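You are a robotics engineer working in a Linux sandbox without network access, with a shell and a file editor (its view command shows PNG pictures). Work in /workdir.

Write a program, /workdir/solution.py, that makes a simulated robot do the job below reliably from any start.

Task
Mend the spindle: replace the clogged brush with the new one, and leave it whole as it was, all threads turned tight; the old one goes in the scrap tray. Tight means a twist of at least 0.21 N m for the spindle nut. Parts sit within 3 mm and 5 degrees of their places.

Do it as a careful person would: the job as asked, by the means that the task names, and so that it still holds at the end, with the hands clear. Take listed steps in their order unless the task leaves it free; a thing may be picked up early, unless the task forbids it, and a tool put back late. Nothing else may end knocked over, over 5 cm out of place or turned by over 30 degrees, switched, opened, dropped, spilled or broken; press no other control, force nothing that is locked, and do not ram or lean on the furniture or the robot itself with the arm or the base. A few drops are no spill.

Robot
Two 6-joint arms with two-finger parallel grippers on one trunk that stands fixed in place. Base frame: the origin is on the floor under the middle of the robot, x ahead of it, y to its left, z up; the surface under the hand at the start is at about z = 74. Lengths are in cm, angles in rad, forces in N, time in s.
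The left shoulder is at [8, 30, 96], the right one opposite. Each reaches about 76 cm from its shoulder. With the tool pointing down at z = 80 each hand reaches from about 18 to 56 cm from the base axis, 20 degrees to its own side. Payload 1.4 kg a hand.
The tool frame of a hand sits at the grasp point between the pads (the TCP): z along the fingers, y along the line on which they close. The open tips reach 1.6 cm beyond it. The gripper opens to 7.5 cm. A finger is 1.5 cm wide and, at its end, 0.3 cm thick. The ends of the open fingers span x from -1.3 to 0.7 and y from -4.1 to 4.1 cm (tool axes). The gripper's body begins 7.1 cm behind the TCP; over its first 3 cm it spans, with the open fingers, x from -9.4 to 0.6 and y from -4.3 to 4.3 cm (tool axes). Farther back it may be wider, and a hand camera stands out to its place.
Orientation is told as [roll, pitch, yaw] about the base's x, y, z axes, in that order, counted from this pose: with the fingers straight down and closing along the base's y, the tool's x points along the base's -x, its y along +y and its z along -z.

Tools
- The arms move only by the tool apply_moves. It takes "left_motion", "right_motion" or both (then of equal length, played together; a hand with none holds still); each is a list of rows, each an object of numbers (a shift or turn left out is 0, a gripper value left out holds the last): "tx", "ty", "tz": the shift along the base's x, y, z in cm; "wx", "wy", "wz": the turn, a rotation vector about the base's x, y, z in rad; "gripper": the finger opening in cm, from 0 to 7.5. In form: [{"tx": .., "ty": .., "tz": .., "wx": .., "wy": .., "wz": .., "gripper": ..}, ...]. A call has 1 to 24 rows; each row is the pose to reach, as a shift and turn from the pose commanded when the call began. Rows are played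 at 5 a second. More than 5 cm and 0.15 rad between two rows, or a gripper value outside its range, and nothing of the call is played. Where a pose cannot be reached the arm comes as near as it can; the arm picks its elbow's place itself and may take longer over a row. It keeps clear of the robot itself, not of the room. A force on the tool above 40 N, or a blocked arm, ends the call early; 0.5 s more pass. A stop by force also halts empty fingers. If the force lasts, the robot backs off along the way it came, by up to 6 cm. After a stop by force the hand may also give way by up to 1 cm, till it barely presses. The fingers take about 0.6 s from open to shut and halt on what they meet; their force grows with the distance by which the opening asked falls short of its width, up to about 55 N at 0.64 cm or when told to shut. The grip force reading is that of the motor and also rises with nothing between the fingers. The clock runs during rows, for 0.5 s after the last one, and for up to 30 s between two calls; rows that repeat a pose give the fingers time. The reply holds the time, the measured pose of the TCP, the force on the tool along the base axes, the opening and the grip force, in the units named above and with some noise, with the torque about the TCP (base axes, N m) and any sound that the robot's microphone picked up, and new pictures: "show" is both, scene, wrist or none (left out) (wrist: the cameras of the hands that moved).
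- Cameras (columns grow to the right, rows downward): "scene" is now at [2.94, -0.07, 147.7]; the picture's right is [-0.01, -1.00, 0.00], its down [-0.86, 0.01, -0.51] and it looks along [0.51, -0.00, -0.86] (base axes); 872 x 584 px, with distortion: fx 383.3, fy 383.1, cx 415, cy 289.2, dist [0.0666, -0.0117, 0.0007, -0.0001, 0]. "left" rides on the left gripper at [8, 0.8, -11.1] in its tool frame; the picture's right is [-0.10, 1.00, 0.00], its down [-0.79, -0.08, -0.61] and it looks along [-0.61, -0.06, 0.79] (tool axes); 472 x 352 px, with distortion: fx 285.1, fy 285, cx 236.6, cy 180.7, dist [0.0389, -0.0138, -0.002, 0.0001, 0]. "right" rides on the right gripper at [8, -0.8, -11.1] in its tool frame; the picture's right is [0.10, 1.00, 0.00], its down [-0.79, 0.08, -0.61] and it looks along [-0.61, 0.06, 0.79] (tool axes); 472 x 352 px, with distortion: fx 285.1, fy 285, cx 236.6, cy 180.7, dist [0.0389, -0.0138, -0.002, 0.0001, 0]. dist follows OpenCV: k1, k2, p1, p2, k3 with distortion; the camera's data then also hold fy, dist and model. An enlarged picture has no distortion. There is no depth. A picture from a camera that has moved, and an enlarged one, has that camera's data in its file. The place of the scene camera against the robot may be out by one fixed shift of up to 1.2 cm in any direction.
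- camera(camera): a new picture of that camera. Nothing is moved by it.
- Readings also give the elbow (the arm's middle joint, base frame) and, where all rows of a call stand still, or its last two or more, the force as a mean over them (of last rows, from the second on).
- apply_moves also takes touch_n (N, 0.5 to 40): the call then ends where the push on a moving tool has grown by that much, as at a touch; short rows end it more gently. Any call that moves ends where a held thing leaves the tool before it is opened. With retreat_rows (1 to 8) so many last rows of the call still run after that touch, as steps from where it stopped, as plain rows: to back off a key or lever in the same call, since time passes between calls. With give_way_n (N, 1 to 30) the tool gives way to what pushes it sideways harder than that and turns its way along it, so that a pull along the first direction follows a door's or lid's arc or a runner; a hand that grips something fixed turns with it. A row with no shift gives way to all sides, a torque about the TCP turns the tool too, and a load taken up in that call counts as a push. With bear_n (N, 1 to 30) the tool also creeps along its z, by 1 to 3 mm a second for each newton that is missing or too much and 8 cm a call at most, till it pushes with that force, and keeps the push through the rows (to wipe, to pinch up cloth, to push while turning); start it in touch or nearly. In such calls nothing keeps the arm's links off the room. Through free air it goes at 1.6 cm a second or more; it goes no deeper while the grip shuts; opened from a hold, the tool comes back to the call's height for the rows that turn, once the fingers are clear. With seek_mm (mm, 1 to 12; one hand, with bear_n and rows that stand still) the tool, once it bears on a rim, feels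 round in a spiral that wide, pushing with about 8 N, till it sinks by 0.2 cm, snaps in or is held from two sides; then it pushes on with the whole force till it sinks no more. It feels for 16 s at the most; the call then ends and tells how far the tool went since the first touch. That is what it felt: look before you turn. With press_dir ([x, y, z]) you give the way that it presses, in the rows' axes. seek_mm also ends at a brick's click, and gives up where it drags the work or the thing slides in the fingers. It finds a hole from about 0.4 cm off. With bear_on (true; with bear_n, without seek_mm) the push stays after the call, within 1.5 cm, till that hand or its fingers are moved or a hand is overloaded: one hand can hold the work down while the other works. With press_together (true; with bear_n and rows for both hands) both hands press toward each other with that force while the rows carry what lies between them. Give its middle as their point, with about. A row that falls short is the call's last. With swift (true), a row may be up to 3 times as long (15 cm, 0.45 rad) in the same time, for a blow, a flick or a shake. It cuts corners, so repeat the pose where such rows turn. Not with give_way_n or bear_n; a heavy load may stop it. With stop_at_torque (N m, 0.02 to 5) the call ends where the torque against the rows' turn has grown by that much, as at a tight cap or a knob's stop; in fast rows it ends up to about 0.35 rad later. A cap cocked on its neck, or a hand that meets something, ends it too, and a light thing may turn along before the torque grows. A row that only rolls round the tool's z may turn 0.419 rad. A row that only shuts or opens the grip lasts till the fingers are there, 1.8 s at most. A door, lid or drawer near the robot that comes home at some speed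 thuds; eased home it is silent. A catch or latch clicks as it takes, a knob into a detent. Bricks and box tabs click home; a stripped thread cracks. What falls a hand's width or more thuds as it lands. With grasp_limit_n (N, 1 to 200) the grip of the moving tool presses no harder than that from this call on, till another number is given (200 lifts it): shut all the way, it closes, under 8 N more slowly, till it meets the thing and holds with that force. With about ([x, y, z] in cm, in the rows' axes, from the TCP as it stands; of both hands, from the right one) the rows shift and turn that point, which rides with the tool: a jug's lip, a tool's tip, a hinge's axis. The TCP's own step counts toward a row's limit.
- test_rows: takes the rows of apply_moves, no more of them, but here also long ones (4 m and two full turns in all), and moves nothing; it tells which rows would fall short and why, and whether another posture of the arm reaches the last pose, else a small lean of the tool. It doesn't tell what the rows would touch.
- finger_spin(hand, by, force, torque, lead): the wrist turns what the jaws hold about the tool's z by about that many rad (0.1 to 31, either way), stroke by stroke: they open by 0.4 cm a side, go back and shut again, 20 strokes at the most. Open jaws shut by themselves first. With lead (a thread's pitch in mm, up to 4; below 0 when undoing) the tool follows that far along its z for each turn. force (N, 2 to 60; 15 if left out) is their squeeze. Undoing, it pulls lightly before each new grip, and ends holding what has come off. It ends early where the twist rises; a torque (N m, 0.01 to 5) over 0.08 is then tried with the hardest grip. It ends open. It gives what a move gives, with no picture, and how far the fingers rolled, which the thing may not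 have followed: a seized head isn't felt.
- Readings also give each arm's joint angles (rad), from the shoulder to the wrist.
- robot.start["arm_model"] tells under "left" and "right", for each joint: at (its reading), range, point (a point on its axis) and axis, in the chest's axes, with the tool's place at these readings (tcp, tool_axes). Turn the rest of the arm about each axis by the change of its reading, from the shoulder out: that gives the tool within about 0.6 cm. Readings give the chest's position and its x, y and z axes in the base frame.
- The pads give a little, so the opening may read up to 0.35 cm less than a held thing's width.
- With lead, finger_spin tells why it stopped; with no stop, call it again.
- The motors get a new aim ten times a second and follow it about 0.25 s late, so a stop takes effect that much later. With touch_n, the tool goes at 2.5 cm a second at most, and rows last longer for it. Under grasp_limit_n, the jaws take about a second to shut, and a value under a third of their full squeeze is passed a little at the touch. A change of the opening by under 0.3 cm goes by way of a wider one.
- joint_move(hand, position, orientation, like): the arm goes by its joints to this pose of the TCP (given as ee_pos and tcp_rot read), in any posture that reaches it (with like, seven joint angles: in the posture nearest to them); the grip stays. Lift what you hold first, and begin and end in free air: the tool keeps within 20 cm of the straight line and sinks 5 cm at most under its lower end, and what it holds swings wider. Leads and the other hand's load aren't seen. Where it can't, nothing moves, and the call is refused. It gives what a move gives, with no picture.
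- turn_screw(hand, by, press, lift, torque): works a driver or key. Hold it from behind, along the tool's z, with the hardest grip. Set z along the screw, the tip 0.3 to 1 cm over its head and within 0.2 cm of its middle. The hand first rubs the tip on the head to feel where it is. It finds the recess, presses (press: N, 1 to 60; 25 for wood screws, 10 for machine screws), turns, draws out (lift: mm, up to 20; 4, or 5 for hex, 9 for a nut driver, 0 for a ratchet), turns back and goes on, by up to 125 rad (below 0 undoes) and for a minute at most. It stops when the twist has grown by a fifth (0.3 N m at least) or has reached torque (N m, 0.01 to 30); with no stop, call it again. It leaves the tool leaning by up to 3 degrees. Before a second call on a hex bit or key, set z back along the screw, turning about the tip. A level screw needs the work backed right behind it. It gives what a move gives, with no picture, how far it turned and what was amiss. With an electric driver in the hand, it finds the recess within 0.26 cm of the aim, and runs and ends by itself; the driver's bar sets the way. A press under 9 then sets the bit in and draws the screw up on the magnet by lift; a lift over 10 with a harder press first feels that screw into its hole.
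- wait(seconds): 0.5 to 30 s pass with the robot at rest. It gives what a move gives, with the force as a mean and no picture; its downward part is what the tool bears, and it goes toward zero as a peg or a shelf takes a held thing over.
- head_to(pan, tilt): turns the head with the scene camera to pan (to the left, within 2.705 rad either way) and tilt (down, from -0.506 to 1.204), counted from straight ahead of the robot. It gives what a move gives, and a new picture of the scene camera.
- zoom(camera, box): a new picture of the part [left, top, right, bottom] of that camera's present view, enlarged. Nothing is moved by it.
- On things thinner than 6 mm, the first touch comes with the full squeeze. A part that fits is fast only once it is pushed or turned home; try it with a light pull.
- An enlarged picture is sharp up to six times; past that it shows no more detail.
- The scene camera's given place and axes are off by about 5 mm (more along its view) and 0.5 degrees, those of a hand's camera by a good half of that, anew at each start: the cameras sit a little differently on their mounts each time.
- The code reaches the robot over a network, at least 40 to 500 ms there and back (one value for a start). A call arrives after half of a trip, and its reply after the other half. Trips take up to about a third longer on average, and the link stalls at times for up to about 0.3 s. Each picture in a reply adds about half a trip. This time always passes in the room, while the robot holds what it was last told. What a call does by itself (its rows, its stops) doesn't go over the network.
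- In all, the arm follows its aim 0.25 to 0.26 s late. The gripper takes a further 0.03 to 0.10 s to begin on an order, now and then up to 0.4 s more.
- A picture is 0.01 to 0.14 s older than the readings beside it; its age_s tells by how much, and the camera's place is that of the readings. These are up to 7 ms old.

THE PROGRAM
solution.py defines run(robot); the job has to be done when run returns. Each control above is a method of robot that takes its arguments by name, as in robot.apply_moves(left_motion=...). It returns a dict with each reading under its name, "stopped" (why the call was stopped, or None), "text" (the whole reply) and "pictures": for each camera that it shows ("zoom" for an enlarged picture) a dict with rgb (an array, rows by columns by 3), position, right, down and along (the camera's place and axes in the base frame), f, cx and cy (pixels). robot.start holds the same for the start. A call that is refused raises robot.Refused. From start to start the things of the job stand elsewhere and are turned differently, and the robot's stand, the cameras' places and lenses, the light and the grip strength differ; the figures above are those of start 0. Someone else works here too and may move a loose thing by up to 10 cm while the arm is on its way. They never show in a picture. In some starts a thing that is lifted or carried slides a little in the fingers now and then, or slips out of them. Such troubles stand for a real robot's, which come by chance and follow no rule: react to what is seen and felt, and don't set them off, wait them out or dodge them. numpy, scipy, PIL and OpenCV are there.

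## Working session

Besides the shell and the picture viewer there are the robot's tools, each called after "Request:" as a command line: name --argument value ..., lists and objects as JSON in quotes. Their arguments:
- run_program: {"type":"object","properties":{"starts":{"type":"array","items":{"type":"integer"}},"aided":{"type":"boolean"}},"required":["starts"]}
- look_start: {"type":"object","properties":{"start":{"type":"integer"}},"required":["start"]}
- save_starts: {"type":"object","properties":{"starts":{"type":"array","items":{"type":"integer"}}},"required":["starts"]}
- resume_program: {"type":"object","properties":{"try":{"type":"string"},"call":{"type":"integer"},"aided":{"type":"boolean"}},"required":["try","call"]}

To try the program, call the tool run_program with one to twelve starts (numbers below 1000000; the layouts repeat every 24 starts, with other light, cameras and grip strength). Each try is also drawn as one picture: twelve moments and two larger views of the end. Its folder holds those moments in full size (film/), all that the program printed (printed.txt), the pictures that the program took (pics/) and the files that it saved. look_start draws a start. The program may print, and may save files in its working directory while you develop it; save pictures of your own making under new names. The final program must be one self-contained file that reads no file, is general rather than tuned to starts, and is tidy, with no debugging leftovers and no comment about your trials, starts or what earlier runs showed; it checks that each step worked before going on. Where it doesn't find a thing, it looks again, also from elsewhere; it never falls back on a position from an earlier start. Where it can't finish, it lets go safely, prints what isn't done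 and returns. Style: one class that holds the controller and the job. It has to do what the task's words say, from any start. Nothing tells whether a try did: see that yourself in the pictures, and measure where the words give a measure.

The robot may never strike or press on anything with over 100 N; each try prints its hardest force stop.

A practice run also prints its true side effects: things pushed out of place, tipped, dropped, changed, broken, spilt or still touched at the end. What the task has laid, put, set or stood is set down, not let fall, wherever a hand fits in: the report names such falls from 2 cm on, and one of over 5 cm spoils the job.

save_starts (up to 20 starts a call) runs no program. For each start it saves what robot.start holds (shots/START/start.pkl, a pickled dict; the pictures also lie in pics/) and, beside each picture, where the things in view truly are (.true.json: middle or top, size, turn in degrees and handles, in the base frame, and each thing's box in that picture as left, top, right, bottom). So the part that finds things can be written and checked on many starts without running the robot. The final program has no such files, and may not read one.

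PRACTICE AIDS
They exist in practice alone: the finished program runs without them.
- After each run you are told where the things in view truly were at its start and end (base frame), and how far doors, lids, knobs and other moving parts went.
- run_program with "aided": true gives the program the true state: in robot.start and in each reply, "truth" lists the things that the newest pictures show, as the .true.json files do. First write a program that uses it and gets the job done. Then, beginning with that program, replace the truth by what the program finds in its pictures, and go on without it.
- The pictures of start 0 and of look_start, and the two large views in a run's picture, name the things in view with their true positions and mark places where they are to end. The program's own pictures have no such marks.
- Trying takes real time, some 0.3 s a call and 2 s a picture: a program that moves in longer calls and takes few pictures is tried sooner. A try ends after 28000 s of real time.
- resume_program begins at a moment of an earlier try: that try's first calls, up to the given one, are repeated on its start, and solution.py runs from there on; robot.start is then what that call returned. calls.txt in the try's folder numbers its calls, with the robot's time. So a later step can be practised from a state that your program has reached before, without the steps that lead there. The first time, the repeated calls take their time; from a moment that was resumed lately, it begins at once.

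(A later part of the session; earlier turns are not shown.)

Request:
run_program --starts '[0,3,6,13]' --aided true

```text
start 0: the program ran to its end; ended at 345 s after 183 calls; force stops 0; side effects: bh brush is still touched; picture: runs/012_start0/film.png
truly, at the start (base frame, cm): new brush middle [44.6, -22.9, 76.0], turned 61.0 degrees; clamp flange middle [44.3, -6.0, 87.7], turned -90.0 degrees; spindle nut middle [44.3, -6.0, 89.1], turned -90.0 degrees; clogged brush middle [44.3, -6.0, 85.2], turned -90.0 degrees; scrap top [42.8, 16.6, 74.4], turned -110.0 degrees; scrap tray middle [42.8, 16.6, 75.6], turned -110.0 degrees; brass thumb nut middle [38.5, 46.5, 74.8], turned -90.0 degrees; brass thumb nut middle [45.1, 46.5, 74.8], turned -90.0 degrees; finger pad middle [30.8, 48.4, 75.5], turned -90.0 degrees; leaflet middle [66.6, -0.6, 87.3], turned -93.0 degrees
truly, at the end (base frame, cm): new brush middle [44.9, -5.8, 90.4], turned 80.0 degrees; clamp flange middle [33.4, -17.5, 74.5], turned -98.0 degrees; spindle nut middle [31.5, -5.6, 74.8], turned -13.0 degrees; clogged brush middle [43.5, 16.6, 76.4], turned -65.0 degrees; scrap top [42.8, 16.6, 74.4], turned -110.0 degrees; leaflet middle [66.6, -0.6, 87.3], turned -93.0 degrees; finger pad middle [30.8, 48.4, 75.5], turned -90.0 degrees; brass thumb nut middle [38.5, 46.5, 74.8], turned -90.0 degrees; scrap tray middle [42.8, 16.6, 75.6], turned -110.0 degrees; gripper finger middle [30.8, 58.9, 78.0], turned -90.0 degrees; brass thumb nut middle [45.1, 46.5, 74.8], turned -90.0 degrees; gripper finger middle [30.8, 77.1, 78.0], turned 90.0 degrees
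CRASH Setback('the new brush stuck on the shaft')   File "solution.py", line 1042, in slide_on
    raise Setback(f"the {thing.name} stuck on the shaft")

DEV real 306 s cpu 8 s calls 183

start 3: the program ran to its end; ended at 496 s after 236 calls; force stops 0; side effects: bh nut is still touched; picture: runs/012_start3/film.png
truly, at the start (base frame, cm): new brush middle [47.4, -21.3, 76.0], turned 13.0 degrees; clamp flange middle [39.3, -11.0, 87.7], turned -90.0 degrees; spindle nut middle [39.3, -11.0, 89.1], turned -90.0 degrees; clogged brush middle [39.3, -11.0, 85.2], turned -90.0 degrees; scrap top [33.9, 11.5, 74.4], turned -117.0 degrees; brass thumb nut middle [40.1, 41.5, 74.8], turned -90.0 degrees; brass thumb nut middle [33.5, 41.5, 74.8], turned -90.0 degrees; finger pad middle [25.8, 43.4, 75.5], turned -90.0 degrees; scrap tray middle [33.9, 11.5, 75.6], turned -117.0 degrees; leaflet middle [65.0, -23.4, 87.3], turned -90.0 degrees; gripper finger middle [25.8, 53.9, 78.0], turned -90.0 degrees; leaflet middle [67.2, 63.0, 87.3], turned -90.0 degrees; gripper finger middle [25.8, 72.1, 78.0], turned 90.0 degrees
truly, at the end (base frame, cm): new brush middle [39.3, -11.0, 85.2], turned 43.0 degrees; clamp flange middle [39.3, -11.0, 87.7], turned -90.0 degrees; spindle nut middle [39.7, -10.7, 90.8], turned -25.0 degrees; clogged brush middle [34.7, 12.1, 76.4], turned -84.0 degrees; scrap top [33.9, 11.5, 74.4], turned -117.0 degrees; finger pad middle [25.8, 43.4, 75.5], turned -90.0 degrees; brass thumb nut middle [33.5, 41.5, 74.8], turned -90.0 degrees; gripper finger middle [25.8, 53.9, 78.0], turned -90.0 degrees; brass thumb nut middle [40.1, 41.5, 74.8], turned -90.0 degrees; scrap tray middle [33.9, 11.5, 75.6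], turned -117.0 degrees; leaflet middle [65.0, -23.4, 87.3], turned -90.0 degrees; gripper finger middle [25.8, 72.1, 78.0], turned 90.0 degrees
CRASH Setback('the spindle nut did not go onto the shaft')   File "solution.py", line 1038, in slide_on
    raise Setback(f"the {thing.name} did not go onto the shaft")

DEV real 409 s cpu 13 s calls 236

start 6: the program ran to its end; ended at 224 s after 110 calls; force stops 0; side effects: none; picture: runs/012_start6/film.png
truly, at the start (base frame, cm): new brush middle [39.4, -11.8, 76.0], turned -140.0 degrees; clamp flange middle [39.3, 4.0, 87.7], turned -90.0 degrees; spindle nut middle [39.3, 4.0, 89.1], turned -90.0 degrees; clogged brush middle [39.3, 4.0, 85.2], turned -90.0 degrees; scrap top [38.3, 20.2, 74.4], turned -71.0 degrees; scrap tray middle [38.3, 20.2, 75.6], turned -71.0 degrees; brass thumb nut middle [40.1, 56.5, 74.8], turned -90.0 degrees; leaflet middle [62.9, 6.0, 87.3], turned -104.0 degrees; gripper finger middle [25.8, 68.9, 78.0], turned -90.0 degrees
truly, at the end (base frame, cm): new brush middle [39.4, -11.8, 76.0], turned -140.0 degrees; clamp flange middle [29.5, -8.4, 74.5], turned -111.0 degrees; spindle nut middle [27.5, 1.6, 74.8], turned -47.0 degrees; clogged brush middle [39.3, 4.0, 85.2], turned -90.0 degrees; scrap top [38.3, 20.2, 74.4], turned -71.0 degrees; scrap tray middle [38.3, 20.2, 75.6], turned -71.0 degrees; leaflet middle [62.9, 6.0, 87.3], turned -104.0 degrees
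CRASH Setback('the clogged brush is not seen on the shaft')   File "solution.py", line 852, in height_over_seat
    raise Setback(f"the {thing.name} is not seen on the shaft")

DEV real 210 s cpu 5 s calls 110

start 13: the program ran to its end; ended at 326 s after 158 calls; force stops 0; side effects: none; picture: runs/012_start13/film.png
truly, at the start (base frame, cm): new brush middle [33.5, -20.4, 76.0], turned -68.0 degrees; clamp flange middle [39.3, -6.0, 87.7], turned -90.0 degrees; spindle nut middle [39.3, -6.0, 89.1], turned -90.0 degrees; clogged brush middle [39.3, -6.0, 85.2], turned -90.0 degrees; scrap top [33.5, 14.3, 74.4], turned -72.0 degrees; brass thumb nut middle [40.1, 46.5, 74.8], turned -90.0 degrees; scrap tray middle [33.5, 14.3, 75.6], turned -72.0 degrees; brass thumb nut middle [33.5, 46.5, 74.8], turned -90.0 degrees; leaflet middle [57.7, -14.6, 87.3], turned -94.0 degrees; finger pad middle [25.8, 48.4, 75.5], turned -90.0 degrees
truly, at the end (base frame, cm): new brush middle [39.3, -6.0, 85.2], turned -51.0 degrees; clamp flange middle [28.5, -13.9, 74.5], turned -118.0 degrees; spindle nut middle [28.3, -6.1, 74.8], turned -30.0 degrees; clogged brush middle [34.0, 13.9, 76.4], turned -84.0 degrees; scrap top [33.5, 14.3, 74.4], turned -72.0 degrees; leaflet middle [57.7, -14.6, 87.3], turned -94.0 degrees; finger pad middle [25.8, 48.4, 75.5], turned -90.0 degrees; brass thumb nut middle [33.5, 46.5, 74.8], turned -90.0 degrees; scrap tray middle [33.5, 14.3, 75.6], turned -72.0 degrees; brass thumb nut middle [40.1, 46.5, 74.8], turned -90.0 degrees; gripper finger middle [25.8, 58.9, 78.0], turned -90.0 degrees; gripper finger middle [25.8, 77.1, 78.0], turned 90.0 degrees
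CRASH Setback('the new brush is not seen on the shaft')   File "solution.py", line 852, in height_over_seat
    raise Setback(f"the {thing.name} is not seen on the shaft")

DEV real 289 s cpu 8 s calls 158
```

```bash
cd /workdir && cut -c1-260 runs/012_start0/dev.txt | grep -v "swing\|shut_hand" | head -150
```

```text
   fit0 #1 learn_mount sup 0.89 n 76 d [-0.2  -0.03  0.48] deg [ 0.05 -0.05 -0.03] sd [0.01 0.01 0.03] [0.15 0.18 0.19]
   fit1 #2 learn_mount sup 0.89 n 76 d [ 0.27  0.13 -0.24] deg [-0.15  0.05  0.06] sd [0.01 0.01 0.03] [0.16 0.18 0.19]
#2 t=0.0 survey []
   fit2 #7 survey sup 0.70 n 451 d [-0.39 -0.02  0.01] deg [-0.   -0.   -0.13] sd [0.01 0.   0.01] [0.01 0.01 0.06]
#7 t=5.9 take_off ['spindle nut']
#7 t=5.9 unscrew ['right']
  #8 glide ['.'] ->  t 10.5 tip [-8.08 -4.9  20.86] rot [0.005, -0.379, 0.529] F [-0.3, -1.1, 0.4] T [-0.01, 0.04, -0.02] w 7.49 0.0
   fit3 #9 sight_spindle sup 0.77 n 384 d [-0.62 -0.01 -0.45] deg [-1.    1.67  0.4 ] sd [0.05 0.04 0.03] [0.08 0.1  0.17]
  #10 glide ['.'] ->  t 14.4 tip [-5.39  2.57 19.27] rot [-0.024, -0.265, -0.393] F [-1.4, -2.4, -0.2] T [0.01, 0.0, 0.04] w 7.49 0.1
   fit4 #11 sight_spindle sup 0.76 n 411 d [-0.14  0.23  0.12] deg [-0.24 -0.31 -0.1 ] sd [0.04 0.02 0.02] [0.06 0.1  0.13]
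  #12 glide ['.'] ->  t 19.2 tip [-0.36 -5.82 19.01] rot [0.019, -0.263, 1.499] F [-2.5, -0.1, -1.1] T [-0.02, -0.04, -0.01] w 7.49 0.0
   fit5 #13 sight_spindle sup 0.80 n 381 d [ 0.28 -0.33  0.08] deg [ 0.12  0.06 -0.16] sd [0.02 0.05 0.02] [0.13 0.06 0.14]
  #14 glide ['.', '.'] ->  t 22.9 tip [ 0.08 -0.15 17.15] rot [0.015, -0.176, 0.546] F [-0.9, -0.6, 0.0] T [0.0, 0.02, 0.02] w 5.31 0.1
   fit6 #15 sight_spindle sup 0.81 n 216 d [-0.07  0.04  0.11] deg [-0.1  -0.06  0.09] sd [0.01 0.01 0.02] [0.04 0.05 0.08]
   fit7 #15 height_over_seat sup 0.76 n 92 d [-0.   -0.01 -0.36] deg [ 0.05 -0.22  0.  ] sd [0.02 0.01 0.02] [0.36 0.37 0.7 ]
  #15 height_over_seat ['spindle nut', 0.375] -> 0.016728951936284375 t 22.9 tip [ 0.14 -0.19 17.05] rot [0.015, -0.176, 0.546] F [-0.9, -0.6, 0.0] T [0.0, 0.02, 0.02] w 5.31 0.1
  #16 glide ['.'] ->  t 25.1 tip [ 0.06  0.05 15.1 ] rot [0.0, -0.178, 0.552] F [0.4, 0.6, 0.2] T [0.01, 0.03, 0.01] w 5.31 0.2
  #31 glide ['.'] ->  t 57.5 tip [-0.11 -0.04 14.56] rot [-0.047, -0.206, -0.834] F [2.4, 0.7, 0.3] T [-0.03, 0.02, -0.01] w 4.15 0.1
  #32 glide ['.'] ->  t 58.9 tip [-0.02 -0.02 15.02] rot [-0.035, -0.209, -0.838] F [0.6, 1.3, 0.6] T [0.0, 0.0, 0.01] w 4.15 0.0
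  #37 glide ['.'] ->  t 70.1 tip [-0.13 -0.02 14.63] rot [-0.047, -0.209, -0.836] F [1.8, 2.2, 0.3] T [-0.02, 0.03, 0.02] w 4.17 0.0
  #38 glide ['.'] ->  t 71.6 tip [-0.01  0.04 14.9 ] rot [-0.039, -0.209, -0.845] F [0.6, -0.6, -0.7] T [-0.02, 0.0, -0.01] w 4.17 0.1
  #43 glide ['.'] ->  t 82.7 tip [-0.03 -0.01 14.85] rot [-0.049, -0.21, -0.834] F [1.6, 0.7, 0.0] T [-0.03, 0.01, -0.01] w 4.24 0.0
  #48 glide ['.'] ->  t 94.0 tip [ 0.04  0.04 15.19] rot [-0.04, -0.207, -0.836] F [0.2, 1.5, -0.1] T [-0.04, 0.03, 0.02] w 4.15 0.1
  #53 glide ['.'] ->  t 104.9 tip [-0.23 -0.04 14.68] rot [-0.054, -0.204, -0.835] F [2.0, 2.3, -0.4] T [0.01, 0.03, 0.03] w 4.19 0.1
  #54 glide ['.'] ->  t 106.4 tip [ 0.04  0.05 15.24] rot [-0.033, -0.208, -0.841] F [0.6, 0.4, 0.5] T [-0.01, -0.03, 0.0] w 4.19 0.0
  #59 glide ['.'] ->  t 118.7 tip [-0.04 -0.13 14.68] rot [-0.049, -0.208, -0.838] F [3.2, 2.0, -0.4] T [-0.03, -0.02, 0.03] w 4.22 0.1
  #60 glide ['.'] ->  t 120.2 tip [ 0.03 -0.03 15.34] rot [-0.035, -0.209, -0.843] F [3.0, 1.6, 0.4] T [-0.04, 0.02, 0.03] w 4.22 0.0
  #65 glide ['.'] ->  t 131.6 tip [ 0.02 -0.19 14.84] rot [-0.047, -0.206, -0.838] F [2.1, 1.0, 0.7] T [-0.02, 0.02, 0.02] w 4.13 0.2
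  #66 glide ['.'] ->  t 133.1 tip [ 0.08 -0.   15.41] rot [-0.037, -0.208, -0.841] F [-1.0, -1.2, -0.9] T [0.0, -0.05, 0.04] w 4.13 0.0
  #75 glide ['.'] ->  t 153.0 tip [-0.06 -0.09 14.9 ] rot [-0.051, -0.211, -0.834] F [2.1, 1.2, 1.2] T [0.01, 0.0, -0.01] w 4.16 0.1
  #76 glide ['.'] ->  t 154.5 tip [ 0.   -0.08 15.35] rot [-0.04, -0.21, -0.845] F [-0.3, 0.0, -0.2] T [0.02, -0.07, 0.04] w 4.16 0.1
  #81 glide ['.'] ->  t 165.6 tip [-0.16 -0.13 15.03] rot [-0.051, -0.209, -0.836] F [0.1, 1.2, -0.8] T [-0.01, 0.03, 0.07] w 4.15 0.1
  #82 glide ['.'] ->  t 167.1 tip [-0.08 -0.08 15.33] rot [-0.044, -0.211, -0.843] F [-0.1, -0.9, -1.8] T [0.0, -0.04, -0.01] w 4.15 0.0
  #87 glide ['.'] ->  t 177.8 tip [ 0.01 -0.03 15.17] rot [-0.043, -0.208, -0.839] F [1.6, 1.0, 0.0] T [0.03, 0.03, 0.0] w 4.13 0.1
  #88 glide ['.'] ->  t 179.3 tip [-0.06 -0.07 15.33] rot [-0.042, -0.208, -0.84] F [-0.2, 0.0, -0.8] T [0.01, 0.0, 0.02] w 4.13 0.1
  #92 nudge ['.'] ->  t 187.5 tip [-0.08 -0.18 16.6 ] rot [0.051, -0.204, 1.925] F [-5.1, -1.8, -3.3] T [0.02, -0.06, -0.01] w 2.67 26.3
  #93 nudge ['.'] ->  t 189.2 tip [-0.09 -0.11 16.35] rot [0.051, -0.204, 1.925] F [-2.1, -0.7, -1.0] T [0.01, -0.02, -0.02] w 2.67 26.2
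  #97 glide ['.'] ->  held [-0.05 -0.07 16.46] lean [0.54 0.33] true [44.2, -6.0, 91.3] 0 t 196.2 tip [-0.02  0.02 16.85] rot [-0.002, -0.16, 0.552] F [0.1, 0.0, -1.7] T [0.06, 0.03, 0.02] w 2.73 26.3
   fit8 #98 inspect_grip sup 0.65 n 60 d [-0.08  0.02  0.12] deg [-0.32  0.41 -0.02] sd [0.03 0.02 0.03] [0.33 0.31 1.  ]
  #98 inspect_grip [] ->  held [-0.13 -0.05 16.58] lean [0.95 0.64] true [44.2, -6.0, 91.3] 0 t 196.2 tip [-0.02  0.02 16.85] rot [-0.002, -0.16, 0.552] F [0.1, 0.0, -1.7] T [0.06, 0.03, 0.02] w 2.73 26.3
#98 t=196.2 set_down ['right', 'table', '.']
  #99 glide ['.', '.', '.'] ->  held [-12.81   0.47   4.3 ] lean [-0.88 -0.52] true [31.7, -5.5, 78.9] 2 t 201.5 tip [-12.72   0.55   4.57] rot [-0.004, -0.197, 0.747] F [-0.2, 0.6, 0.2] T [-0.02, 0.03, 0.01] w 2.73 26.3
   fit9 #100 inspect_grip sup 0.65 n 60 d [ 0.01  0.02 -0.01] deg [ 0.28 -0.02 -0.  ] sd [0.06 0.06 0.06] [0.44 0.44 1.  ]
  #100 inspect_grip [] ->  held [-12.8    0.49   4.28] lean [-0.91 -0.79] true [31.7, -5.5, 78.9] 2 t 201.5 tip [-12.72   0.55   4.57] rot [-0.004, -0.197, 0.747] F [-0.2, 0.6, 0.2] T [-0.02, 0.03, 0.01] w 2.73 26.3
  #101 glide ['.', '.'] ->  held [-13.01   0.43   0.57] lean [-0.14 -0.1 ] true [31.5, -5.5, 75.2] 1 t 204.3 tip [-12.94   0.49   0.85] rot [-0.004, -0.179, 0.749] F [-0.4, -0.1, 0.5] T [0.02, 0.02, 0.03] w 2.73 27.0
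  #102 glide ['.'] ->  held [-13.01   0.51   0.13] lean [-0.22 -0.18] true [31.5, -5.5, 74.8] 1 t 206.1 tip [-12.94   0.57   0.42] rot [-0.004, -0.181, 0.749] F [0.0, -1.2, 4.2] T [0.0, 0.06, 0.01] w 2.73 26.2
  #104 glide ['.'] ->  t 209.3 tip [-13.21   0.28   2.66] rot [-0.003, -0.169, 0.749] F [-0.1, -0.1, -1.4] T [0.02, -0.04, -0.01] w 4.29 0.1
#104 t=209.3 take_off ['clamp flange']
#104 t=209.3 take ['right', 'clamp flange', '.']
  #105 glide ['.', '.', '.'] ->  t 212.8 tip [ 0.06  0.34 17.8 ] rot [-0.003, -0.187, 0.552] F [-1.5, -0.9, 0.1] T [-0.01, 0.04, -0.06] w 6.71 0.1
   fit10 #106 sight_spindle sup 0.83 n 131 d [ 0.12 -0.14  0.03] deg [-0.18  0.06 -0.24] sd [0.05 0.04 0.03] [0.14 0.17 0.08]
   fit11 #106 height_over_seat sup 0.78 n 127 d [ 0.02 -0.03 -0.04] deg [-1.15 -0.33  0.  ] sd [0.01 0.01 0.02] [0.34 0.33 0.7 ]
  #106 height_over_seat ['clamp flange'] -> -0.0430558076421385 t 212.8 tip [ 0.02  0.41 17.79] rot [-0.003, -0.187, 0.552] F [-1.5, -0.9, 0.1] T [-0.01, 0.04, -0.06] w 6.71 0.1
  #107 glide ['.', '.'] ->  t 215.8 tip [ 0.14  0.03 13.96] rot [-0.003, -0.174, 0.543] F [-0.5, -0.3, 1.6] T [-0.03, 0.01, -0.01] w 6.71 0.0
  #108 glide ['.'] ->  t 217.3 tip [-0.02 -0.12 13.13] rot [-0.004, -0.169, 0.544] F [1.3, 1.7, 0.5] T [-0.01, -0.01, -0.01] w 6.71 0.0
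  #109 glide ['.'] ->  t 218.8 tip [ 0.03 -0.02 13.23] rot [-0.004, -0.175, 0.548] F [3.3, 2.3, 0.8] T [-0.03, 0.02, -0.02] w 6.71 0.1
  #110 glide ['.'] ->  t 220.1 tip [-0.08 -0.06 13.42] rot [-0.004, -0.173, 0.55] F [-0.4, 0.7, 0.6] T [-0.02, -0.04, -0.02] w 6.71 0.1
  #112 glide ['.'] ->  held [ 0.01  0.01 16.87] lean [0.06 0.01] true [44.3, -6.0, 91.4] 0 t 224.6 tip [-0.02  0.05 17.57] rot [0.0, -0.175, 0.548] F [-1.2, 0.3, -1.1] T [0.04, -0.02, -0.02] w 4.09 27.4
   fit12 #113 inspect_grip sup 0.73 n 98 d [ 0.06  0.11 -0.08] deg [ 0.47 -0.7   0.  ] sd [0.02 0.01 0.02] [0.24 0.23 1.  ]
  #113 inspect_grip [] ->  held [ 0.08  0.12 16.79] lean [-0.64 -0.46] true [44.3, -6.0, 91.4] 0 t 224.6 tip [-0.02  0.05 17.57] rot [0.0, -0.175, 0.548] F [-1.2, 0.3, -1.1] T [0.04, -0.02, -0.02] w 4.09 27.4
#113 t=224.6 set_down ['right', 'table', '.']
  #114 glide ['.', '.', '.'] ->  held [-11.01 -11.58   3.15] lean [-0.39 -0.22] true [33.4, -17.5, 77.7] 0 t 230.1 tip [-11.11 -11.64   3.93] rot [0.002, -0.169, 0.41] F [-0.1, -0.2, 1.0] T [-0.03, 0.02, -0.02] w 4.09 27.4
   fit13 #115 inspect_grip sup 0.77 n 98 d [-0.01 -0.    0.01] deg [-0.08  0.04  0.  ] sd [0.02 0.01 0.02] [0.24 0.21 1.  ]
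  #115 inspect_grip [] ->  held [-11.02 -11.59   3.16] lean [-0.36 -0.14] true [33.4, -17.5, 77.7] 0 t 230.1 tip [-11.11 -11.64   3.93] rot [0.002, -0.169, 0.41] F [-0.1, -0.2, 1.0] T [-0.03, 0.02, -0.02] w 4.09 27.4
  #116 glide ['.', '.'] ->  held [-11.13 -11.59   0.53] lean [0.38 0.18] true [33.3, -17.5, 75.1] 1 t 232.5 tip [-11.21 -11.63   1.3 ] rot [0.002, -0.155, 0.412] F [0.2, -0.3, 1.0] T [-0.02, 0.0, 0.01] w 4.09 26.8
  #117 glide ['.'] ->  held [-11.02 -11.56   0.01] lean [0.23 0.23] true [33.4, -17.5, 74.6] 0 t 234.4 tip [-11.11 -11.61   0.78] rot [0.0, -0.157, 0.412] F [-0.8, -0.6, 4.9] T [0.0, -0.08, 0.03] w 4.09 26.8
  #119 glide ['.'] ->  t 237.5 tip [-11.18 -11.62   2.92] rot [0.0, -0.159, 0.412] F [-1.4, -1.4, -0.5] T [0.01, -0.04, -0.02] w 5.69 0.1
#119 t=237.5 bring ['clogged brush', 'tray']
#119 t=237.5 take ['left', 'clogged brush', '.']
  #120 glide ['.'] ->  t 240.4 tip [-19.04 -34.88  22.25] rot [-0.003, -0.147, -0.518] F [2.9, -2.1, 0.7] T [-0.08, -0.07, 0.05] w 5.69 0.1
  #121 glide ['.'] ->  t 244.3 tip [-6.51  6.43 21.2 ] rot [-0.004, -0.386, -0.743] F [-0.2, 1.0, 0.3] T [0.03, -0.03, 0.02] w 7.49 0.1
   fit14 #122 sight_spindle sup 0.78 n 296 d [-0.99 -0.15  0.58] deg [-2.19 -1.26  1.62] sd [0.05 0.06 0.03] [0.12 0.12 0.15]
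  #123 glide ['.'] ->  t 248.0 tip [ 0.08  6.38 18.94] rot [0.033, -0.299, -1.695] F [-3.1, 1.4, -2.1] T [-0.01, -0.03, 0.02] w 7.49 0.0
   fit15 #124 sight_spindle sup 0.79 n 266 d [0.2  0.2  0.07] deg [-0.    0.18  0.07] sd [0.03 0.06 0.03] [0.16 0.08 0.15]
  #125 glide ['.'] ->  t 252.8 tip [-6.47 -0.47 19.11] rot [-0.059, -0.297, 0.251] F [-0.5, 1.4, 0.8] T [-0.03, 0.0, -0.05] w 7.49 0.1
   fit16 #126 sight_spindle sup 0.81 n 323 d [-0.14 -0.04  0.17] deg [ 0.07 -0.09 -0.16] sd [0.05 0.03 0.03] [0.07 0.12 0.12]
  #127 glide ['.'] ->  t 256.1 tip [-0.14  0.02 17.79] rot [-0.009, -0.473, -0.714] F [-1.6, 1.4, -1.2] T [-0.03, 0.02, 0.06] w 7.49 0.0
   fit17 #128 sight_spindle sup 0.86 n 30 d [0.19 0.07 0.06] deg [ 0.04  0.02 -0.04] sd [0.05 0.05 0.05] [0.11 0.13 0.38]
   fit18 #128 height_over_seat sup 0.58 n 67 d [-0.01  0.01  0.16] deg [-1.58 -1.57 -0.  ] sd [0.02 0.02 0.03] [0.29 0.29 0.7 ]
  #128 height_over_seat ['clogged brush'] -> 0.16129377441372644 t 256.1 tip [-0.3  -0.05 17.74] rot [-0.009, -0.473, -0.714] F [-1.6, 1.4, -1.2] T [-0.03, 0.02, 0.06] w 7.49 0.0
  #129 glide ['.', '.'] ->  t 259.5 tip [ 0.13 -0.07 11.18] rot [-0.018, -0.487, -0.717] F [-0.9, -0.2, 1.0] T [0.04, -0.02, 0.02] w 7.49 0.1
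  #130 glide ['.'] ->  t 261.0 tip [-0.   -0.01 10.46] rot [-0.021, -0.483, -0.717] F [-1.0, 0.2, 0.1] T [0.02, -0.01, 0.0] w 7.49 0.0
  #132 glide ['.'] ->  held [-0.18  0.22 16.25] lean [ 0.87 -0.84] true [44.1, -5.7, 92.2] 1 t 266.3 tip [-0.26  0.12 17.37] rot [-0.025, -0.456, -0.721] F [0.0, 0.2, -1.8] T [-0.05, -0.01, -0.06] w 5.3 26.9
   fit19 #133 inspect_grip sup 0.69 n 67 d [-0.47  0.33  0.21] deg [-0.27 -0.54  0.02] sd [0.05 0.05 0.03] [0.26 0.29 1.  ]
  #133 inspect_grip [] ->  held [-0.64  0.55 16.46] lean [ 0.33 -0.57] true [44.1, -5.7, 92.2] 1 t 266.3 tip [-0.26  0.12 17.37] rot [-0.025, -0.456, -0.721] F [0.0, 0.2, -1.8] T [-0.05, -0.01, -0.06] w 5.3 26.9
#133 t=266.3 set_down ['left', 'tray', '.']
  #134 glide ['.', '.', '.'] ->  held [-1.07 22.6   6.14] lean [-0.8  0.1] true [43.6, 16.2, 82.1] 1 t 272.1 tip [-0.58 22.37  7.07] rot [-0.026, -0.48, -0.307] F [-0.6, 0.2, 0.5] T [-0.01, 0.01, 0.05] w 5.3 26.7
   fit20 #135 inspect_grip sup 0.71 n 67 d [-0.09  0.03  0.03] deg [-0.03  0.35  0.01] sd [0.07 0.03 0.02] [0.27 0.29 0.99]
  #135 inspect_grip [] ->  held [-1.17 22.63  6.17] lean [-0.45  0.13] true [43.6, 16.2, 82.1] 1 t 272.1 tip [-0.58 22.37  7.07] rot [-0.026, -0.48, -0.307] F [-0.6, 0.2, 0.5] T [-0.01, 0.01, 0.05] w 5.3 26.7
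   fit21 #136 find_tray sup 0.97 n 31 d [-0.56  0.19 -0.21] deg [0.09 0.07 0.33] sd [0.07 0.03 0.02] [0.26 0.25 0.24]
   fit22 #136 find_tray sup 0.96 n 27 d [-1.73  0.54  0.49] deg [0.04 0.07 0.47] sd [0.08 0.03 0.02] [0.27 0.26 0.25]
  #137 glide ['.', '.'] ->  held [-1.81 23.2   0.64] lean [-0.   -0.17] true [43.1, 16.8, 76.5] 0 t 275.8 tip [-1.21 22.94  1.53] rot [-0.023, -0.471, -0.303] F [0.1, -0.8, -0.5] T [0.03, 0.04, 0.0] w 5.3 26.8
  #138 glide ['.'] ->  held [-1.42 22.86  0.48] lean [-0.65  0.06] true [43.5, 16.6, 76.4] 1 t 277.6 tip [-0.84 22.59  1.38] rot [-0.023, -0.483, -0.313] F [-1.6, 0.7, 2.9] T [0.08, 0.08, 0.02] w 5.3 26.6
  #140 glide ['.'] ->  t 281.0 tip [-1.18 22.71  5.31] rot [-0.023, -0.468, -0.313] F [-0.7, 0.2, -1.1] T [0.03, -0.02, -0.03] w 6.98 0.1
#140 t=281.0 bring ['new brush', 'spindle']
#140 t=281.0 take ['right', 'new brush', '.']
  #141 glide ['.'] ->  t 284.1 tip [-18.92  47.84  22.37] rot [-0.016, -0.222, 0.56] F [-0.2, -2.0, -1.8] T [0.08, -0.03, -0.01] w 6.98 0.0
  #142 glide ['.'] ->  t 287.4 tip [  0.37 -17.01   6.31] rot [0.0, -0.173, 0.161] F [-1.9, -0.5, 0.1] T [-0.02, 0.06, -0.04] w 7.48 0.1
   fit23 #143 find_loose sup 0.62 n 67 d [-0.54 -0.14  0.85] deg [ 0.1  -0.83  0.  ] sd [0.06 0.03 0.05] [0.4  0.39 0.5 ]
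  #144 glide ['.', '.'] ->  t 290.4 tip [ -0.22 -17.2    2.41] rot [-0.002, -0.187, 0.174] F [0.6, 0.0, 1.3] T [-0.01, 0.05, 0.01] w 7.48 0.0
  #145 glide ['.'] ->  t 291.6 tip [ -0.48 -17.23   1.78] rot [-0.002, -0.168, 0.175] F [-1.6, -0.3, -0.2] T [-0.01, 0.02, 0.0] w 7.48 0.0
  #146 glide ['.'] ->  t 292.9 tip [ -0.24 -17.13   1.99] rot [-0.002, -0.171, 0.168] F [-1.1, -1.0, 0.4] T [-0.02, 0.01, 0.01] w 7.48 0.1
  #148 glide ['.'] ->  held [ -0.61 -17.22   5.49] lean [0.79 0.12] true [44.3, -23.0, 80.7] 1 t 297.6 tip [ -0.48 -17.16   6.66] rot [-0.002, -0.159, 0.166] F [0.3, 0.3, -1.3] T [0.0, 0.0, 0.01] w 5.35 26.3
   fit24 #149 inspect_grip sup 0.67 n 67 d [-0.14 -0.08 -0.15] deg [-0.49 -0.84  0.03] sd [0.06 0.02 0.04] [0.35 0.39 1.  ]
  #149 inspect_grip [] ->  held [ -0.73 -17.3    5.34] lean [-0.05  0.61] true [44.3, -23.0, 80.7] 1 t 297.6 tip [ -0.48 -17.16   6.66] rot [-0.002, -0.159, 0.166] F [0.3, 0.3, -1.3] T [0.0, 0.0, 0.01] w 5.35 26.3
#149 t=297.6 slide_on ['right']
  #150 glide ['.', '.', '.'] ->  held [ 0.16 -0.04 16.85] lean [-0.01 -0.12] true [45.1, -5.8, 92.2] 1 t 303.1 tip [ 0.34  0.17 18.18] rot [0.009, -0.161, 0.541] F [1.1, 1.7, -0.8] T [-0.02, 0.02, 0.0] w 5.35 27.1
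   fit25 #151 inspect_grip sup 0.70 n 67 d [-0.13 -0.08  0.09] deg [-0.38  0.75  0.  ] sd [0.05 0.03 0.03] [0.34 0.37 1.  ]
  #151 inspect_grip [] ->  held [ 0.01 -0.12 16.95] lean [0.74 0.26] true [45.1, -5.8, 92.2] 1 t 303.1 tip [ 0.34  0.17 18.18] rot [0.009, -0.161, 0.541] F [1.1, 1.7, -0.8] T [-0.02, 0.02, 0.0] w 5.35 27.1
   fit26 #152 sight_spindle sup 0.83 n 239 d [-0.01  0.12  0.03] deg [0.02 0.06 0.14] sd [0.02 0.02 0.03] [0.07 0.08 0.09]
  #153 glide ['.'] ->  held [ 0.06 -0.06 16.68] lean [-0.08 -0.08] true [45.1, -5.7, 92.0] 0 t 305.3 tip [ 0.38  0.23 17.91] rot [0.007, -0.176, 0.543] F [3.1, 1.6, 0.5] T [0.03, 0.02, -0.03] w 5.35 26.5
  #154 glide ['.'] ->  held [ 0.07 -0.05 16.67] lean [-0.18 -0.13] true [45.1, -5.7, 92.0] 0 t 306.6 tip [ 0.38  0.23 17.91] rot [0.007, -0.178, 0.543] F [2.7, 2.0, 2.4] T [-0.03, 0.02, -0.01] w 5.35 26.8
  #155 glide ['.'] ->  held [ 0.06 -0.06 16.65] lean [-0.32 -0.22] true [45.1, -5.7, 92.0] 0 t 307.8 tip [ 0.36  0.22 17.89] rot [0.007, -0.181, 0.543] F [4.1, 1.5, 3.6] T [-0.02, 0.07, 0.0] w 5.35 26.7
  #156 glide ['.'] ->  held [ 0.06 -0.03 16.64] lean [-0.41  0.04] true [45.1, -5.7, 92.0] 0 t 309.1 tip [ 0.37  0.26 17.88] rot [0.002, -0.18, 0.543] F [-2.1, -2.5, 0.3] T [0.03, 0.01, 0.04] w 5.35 26.8
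  #157 glide ['.'] ->  held [ 0.05 -0.03 16.63] lean [-0.41  0.04] true [45.1, -5.7, 92.0] 0 t 310.3 tip [ 0.36  0.26 17.87] rot [0.002, -0.18, 0.543] F [2.2, 0.0, 5.6] T [0.0, 0.06, 0.02] w 5.35 26.8
  #158 glide ['.'] ->  held [ 0.04 -0.01 16.64] lean [-0.32  0.1 ] true [45.1, -5.7, 92.0] 0 t 311.6 tip [ 0.35  0.28 17.87] rot [0.002, -0.178, 0.543] F [0.4, -1.4, 3.7] T [0.0, 0.04, 0.02] w 5.35 27.3
  #159 nudge ['.'] ->  held [ 0.15  0.   16.52] lean [-1.11 -0.36] true [45.2, -5.7, 92.0] 1 t 313.9 tip [ 0.45  0.28 17.76] rot [0.002, -0.194, 0.543] F [2.0, 2.3, 10.0] T [-0.09, 0.05, 0.0] w 5.37 26.7
   fit27 #160 inspect_grip sup 0.69 n 67 d [ 0.08  0.06 -0.15] deg [-1.63  2.86 -0.  ] sd [0.05 0.04 0.03] [0.34 0.36 0.99]
  #160 inspect_grip [] ->  held [ 0.18  0.02 16.4 ] lean [1.75 1.26] true [45.2, -5.7, 92.0] 1 t 313.9 tip [ 0.45  0.28 17.76] rot [0.002, -0.194, 0.543] F [2.0, 2.3, 10.0] T [-0.09, 0.05, 0.0] w 5.37 26.7
  #161 glide ['.'] ->  held [ 0.19  0.01 16.42] lean [2.49 1.7 ] true [45.2, -5.7, 92.0] 2 t 315.7 tip [ 0.48  0.28 17.78] rot [0.002, -0.179, 0.543] F [-2.9, -2.0, 5.6] T [-0.08, -0.01, 0.02] w 5.37 26.9
   fit28 #162 inspect_grip sup 0.68 n 67 d [-0.12 -0.07  0.12] deg [ 0.74 -0.96 -0.01] sd [0.05 0.04 0.03] [0.34 0.36 1.  ]
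  #162 inspect_grip [] ->  held [ 0.09 -0.05 16.52] lean [1.52 0.96] true [45.2, -5.7, 92.0] 2 t 315.7 tip [ 0.48  0.28 17.78] rot [0.002, -0.179, 0.543] F [-2.9, -2.0, 5.6] T [-0.08, -0.01, 0.02] w 5.37 26.9
   fit29 #163 sight_spindle sup 0.83 n 231 d [-0.04  0.08 -0.08] deg [0.09 0.22 0.12] sd [0.02 0.02 0.03] [0.07 0.08 0.09]
  #164 glide ['.'] ->  held [ 0.07  0.02 16.55] lean [-0.04  0.06] true [45.1, -5.7, 92.0] 0 t 317.7 tip [ 0.42  0.33 17.81] rot [0.002, -0.21, 0.541] F [1.6, 0.3, 8.4] T [-0.05, 0.06, 0.06] w 5.37 26.8
  #165 glide ['.'] ->  held [ 0.05  0.05 16.54] lean [-0.21  0.23] true [45.1, -5.7, 92.0] 0 t 319.0 tip [ 0.4   0.35 17.8 ] rot [-0.002, -0.211, 0.543] F [1.7, -0.5, 9.0] T [-0.06, 0.09, 0.05] w 5.37 26.3
  #166 glide ['.'] ->  held [ 0.06  0.06 16.54] lean [-0.55  0.02] true [45.1, -5.7, 92.0] 0 t 320.2 tip [ 0.4   0.36 17.81] rot [-0.002, -0.218, 0.541] F [1.1, -0.5, 8.0] T [-0.1, 0.03, 0.08] w 5.37 27.0
  #167 glide ['.'] ->  held [ 0.07  0.07 16.52] lean [-0.3   0.17] true [45.1, -5.7, 92.0] 0 t 321.5 tip [ 0.42  0.38 17.79] rot [-0.002, -0.213, 0.543] F [-2.3, -3.0, 7.3] T [-0.08, -0.01, 0.03] w 5.37 26.7
  #168 glide ['.'] ->  held [ 0.07  0.06 16.52] lean [-0.25  0.07] true [45.1, -5.6, 92.0] 0 t 322.7 tip [ 0.41  0.37 17.79] rot [0.0, -0.213, 0.543] F [-1.7, -2.0, 8.5] T [-0.1, 0.04, 0.01] w 5.37 26.8
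  #169 glide ['.'] ->  held [ 0.09  0.08 16.5 ] lean [-0.35  0.01] true [45.2, -5.6, 92.0] 1 t 324.0 tip [ 0.44  0.38 17.77] rot [0.0, -0.215, 0.543] F [0.9, -1.6, 10.1] T [-0.11, 0.0, 0.01] w 5.36 27.2
  #170 nudge ['.'] ->  held [ 1.06  0.79 15.87] lean [-2.07 -1.34] true [45.8, -5.1, 91.5] 24 t 326.3 tip [ 1.37  1.06 17.16] rot [0.005, -0.253, 0.544] F [2.3, -1.5, 12.2] T [-0.15, 0.1, 0.02] w 5.29 26.8
   fit30 #171 inspect_grip sup 0.53 n 67 d [-0.69 -0.25 -0.1 ] deg [ 2.3  -8.76 -0.86] sd [0.05 0.04 0.03] [0.53 0.54 0.97]
  #171 inspect_grip [] ->  held [ 0.56  0.59 15.73] lean [-10.79  -3.53] true [45.8, -5.1, 91.5] 24 t 326.3 tip [ 1.37  1.06 17.16] rot [0.005, -0.253, 0.544] F [2.3, -1.5, 12.2] T [-0.15, 0.1, 0.02] w 5.29 26.8
  #172 glide ['.'] ->  held [ 0.5   0.56 15.76] lean [-10.61  -3.39] true [45.8, -5.1, 91.5] 24 t 328.7 tip [ 1.31  1.03 17.18] rot [0.005, -0.249, 0.541] F [1.0, -0.9, 6.9] T [-0.08, -0.09, 0.0] w 5.29 27.2
   fit31 #173 inspect_grip sup 0.54 n 67 d [-0.19 -0.14  0.06] deg [-1.85  2.36  0.07] sd [0.05 0.05 0.03] [0.51 0.5  0.94]
  #173 inspect_grip [] ->  held [ 0.25  0.37 15.86] lean [-8.28 -1.57] true [45.8, -5.1, 91.5] 24 t 328.7 tip [ 1.31  1.03 17.18] rot [0.005, -0.249, 0.541] F [1.0, -0.9, 6.9] T [-0.08, -0.09, 0.0] w 5.29 27.2
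   fit32 #174 sight_spindle sup 0.78 n 128 d [-0.18  0.08 -0.1 ] deg [-0.06  0.26  0.16] sd [0.03 0.02 0.05] [0.13 0.16 0.32]
  #175 glide ['.'] ->  held [ 0.07  0.26 15.84] lean [-0.78 -0.36] true [46.0, -5.1, 91.3] 31 t 331.1 tip [ 1.29  0.95 16.99] rot [0.054, -0.124, 0.536] F [4.6, 0.9, 6.6] T [-0.06, -0.04, 0.02] w 5.29 26.9
  #176 glide ['.'] ->  held [ 0.06  0.23 15.85] lean [-0.22 -0.3 ] true [46.0, -5.1, 91.3] 32 t 332.6 tip [ 1.29  0.92 16.99] rot [0.058, -0.115, 0.532] F [1.8, -0.9, 4.1] T [0.01, -0.15, 0.05] w 5.29 27.1
  #177 glide ['.'] ->  held [-0.87 -0.24 15.33] lean [2.12 0.69] true [45.1, -5.6, 90.7] 34 t 334.1 tip [ 0.4   0.47 16.4 ] rot [0.063, -0.071, 0.531] F [4.1, 0.9, 2.2] T [0.03, -0.1, 0.02] w 5.29 26.6
  #178 glide ['.'] ->  held [-0.81 -0.22 15.37] lean [2.18 0.71] true [45.1, -5.6, 90.7] 34 t 335.7 tip [ 0.47  0.48 16.45] rot [0.063, -0.07, 0.527] F [1.9, 0.6, -1.4] T [0.07, -0.11, -0.01] w 5.29 27.2
  #179 glide ['.'] ->  held [-0.72 -0.16 16.33] lean [1.42 0.42] true [45.1, -5.6, 91.6] 34 t 337.5 tip [ 0.55  0.53 17.42] rot [0.061, -0.084, 0.527] F [13.0, 5.3, 1.0] T [-0.01, 0.03, 0.04] w 5.29 26.8
  #180 glide ['.'] ->  held [-0.67 -0.18 16.68] lean [1.43 0.42] true [45.1, -5.6, 92.0] 34 t 338.9 tip [ 0.59  0.52 17.78] rot [0.061, -0.084, 0.527] F [0.0, 0.0, -0.9] T [0.01, -0.09, 0.0] w 5.29 26.7
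  #181 nudge ['.'] ->  held [-0.63 -0.13 15.39] lean [1.37 0.38] true [45.1, -5.5, 90.7] 34 t 341.2 tip [ 0.63  0.56 16.48] rot [0.061, -0.085, 0.527] F [3.8, 2.4, 0.7] T [0.05, 0.0, 0.01] w 5.29 27.2
   fit33 #182 inspect_grip sup 0.63 n 67 d [-0.32  0.07 -0.73] deg [-4.55  3.69 -0.67] sd [0.05 0.04 0.04] [0.4  0.44 0.94]
  #182 inspect_grip [] ->  held [-1.02 -0.12 14.8 ] lean [5.08 4.88] true [45.1, -5.5, 90.7] 34 t 341.2 tip [ 0.63  0.56 16.48] rot [0.061, -0.085, 0.527] F [3.8, 2.4, 0.7] T [0.05, 0.0, 0.01] w 5.29 27.2
  #183 glide ['.'] ->  held [-0.84 -0.14 14.11] lean [-1.49 -1.13] true [44.9, -5.8, 90.4] 25 t 345.0 tip [ 0.6   0.36 16.03] rot [0.098, -0.236, 0.524] F [-3.5, -3.5, 16.0] T [0.05, -0.26, 0.05] w 5.29 26.7
Traceback (most recent call last):
  File "solution.py", line 1261, in dev_run
    try: body(Spy(robot))
         ~~~~^^^^^^^^^^^^
```

View /workdir/runs/012_start3/film.png

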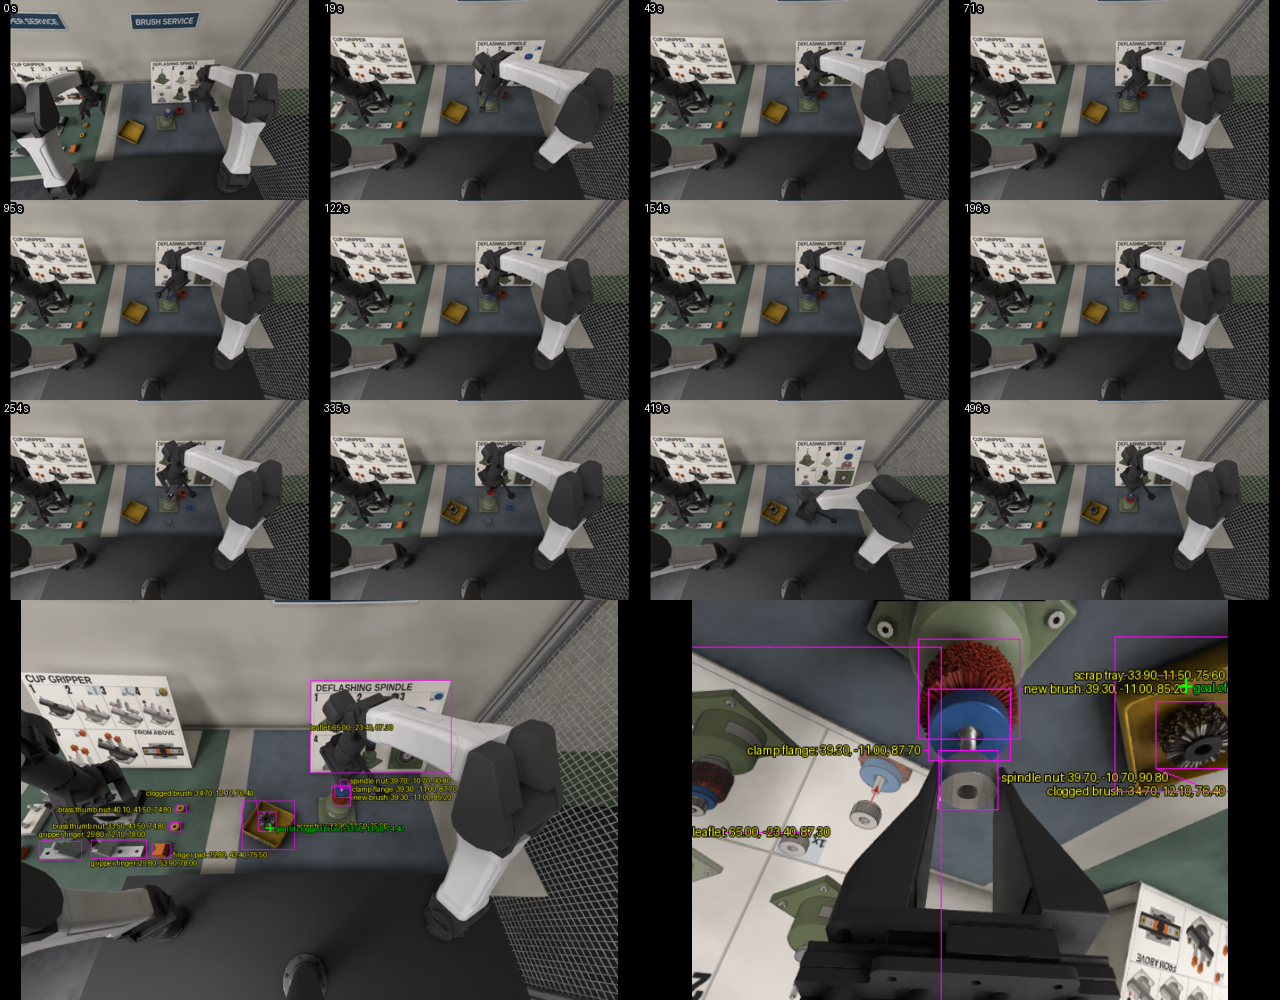

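```bash
cd /workdir && cat dev/fits.py && python dev/fits.py 12:0 7,8,11,12,18,19,21,23,24,25,30,33
```

```text
# usage: fits.py run [first last | k,k,k] : overlays of fits -> view/a.png
from util import *
D=load2(sys.argv[1]); n=len(D['fits'])
a=[x for x in sys.argv[2:] if x!='raw']
ks=list(range(n))[:20] if not a else [int(k) for k in a[0].split(',')] if len(a)==1 else list(range(int(a[0]),min(n,int(a[1]))))
montage([overlay(D,k,'raw' in sys.argv) for k in ks],min(4,len(ks)),'/workdir/view/a.png',labels=['%d %s %.2f'%(k,D['fits'][k]['who'][:9],D['fits'][k]['res']['support']) for k in ks])
```

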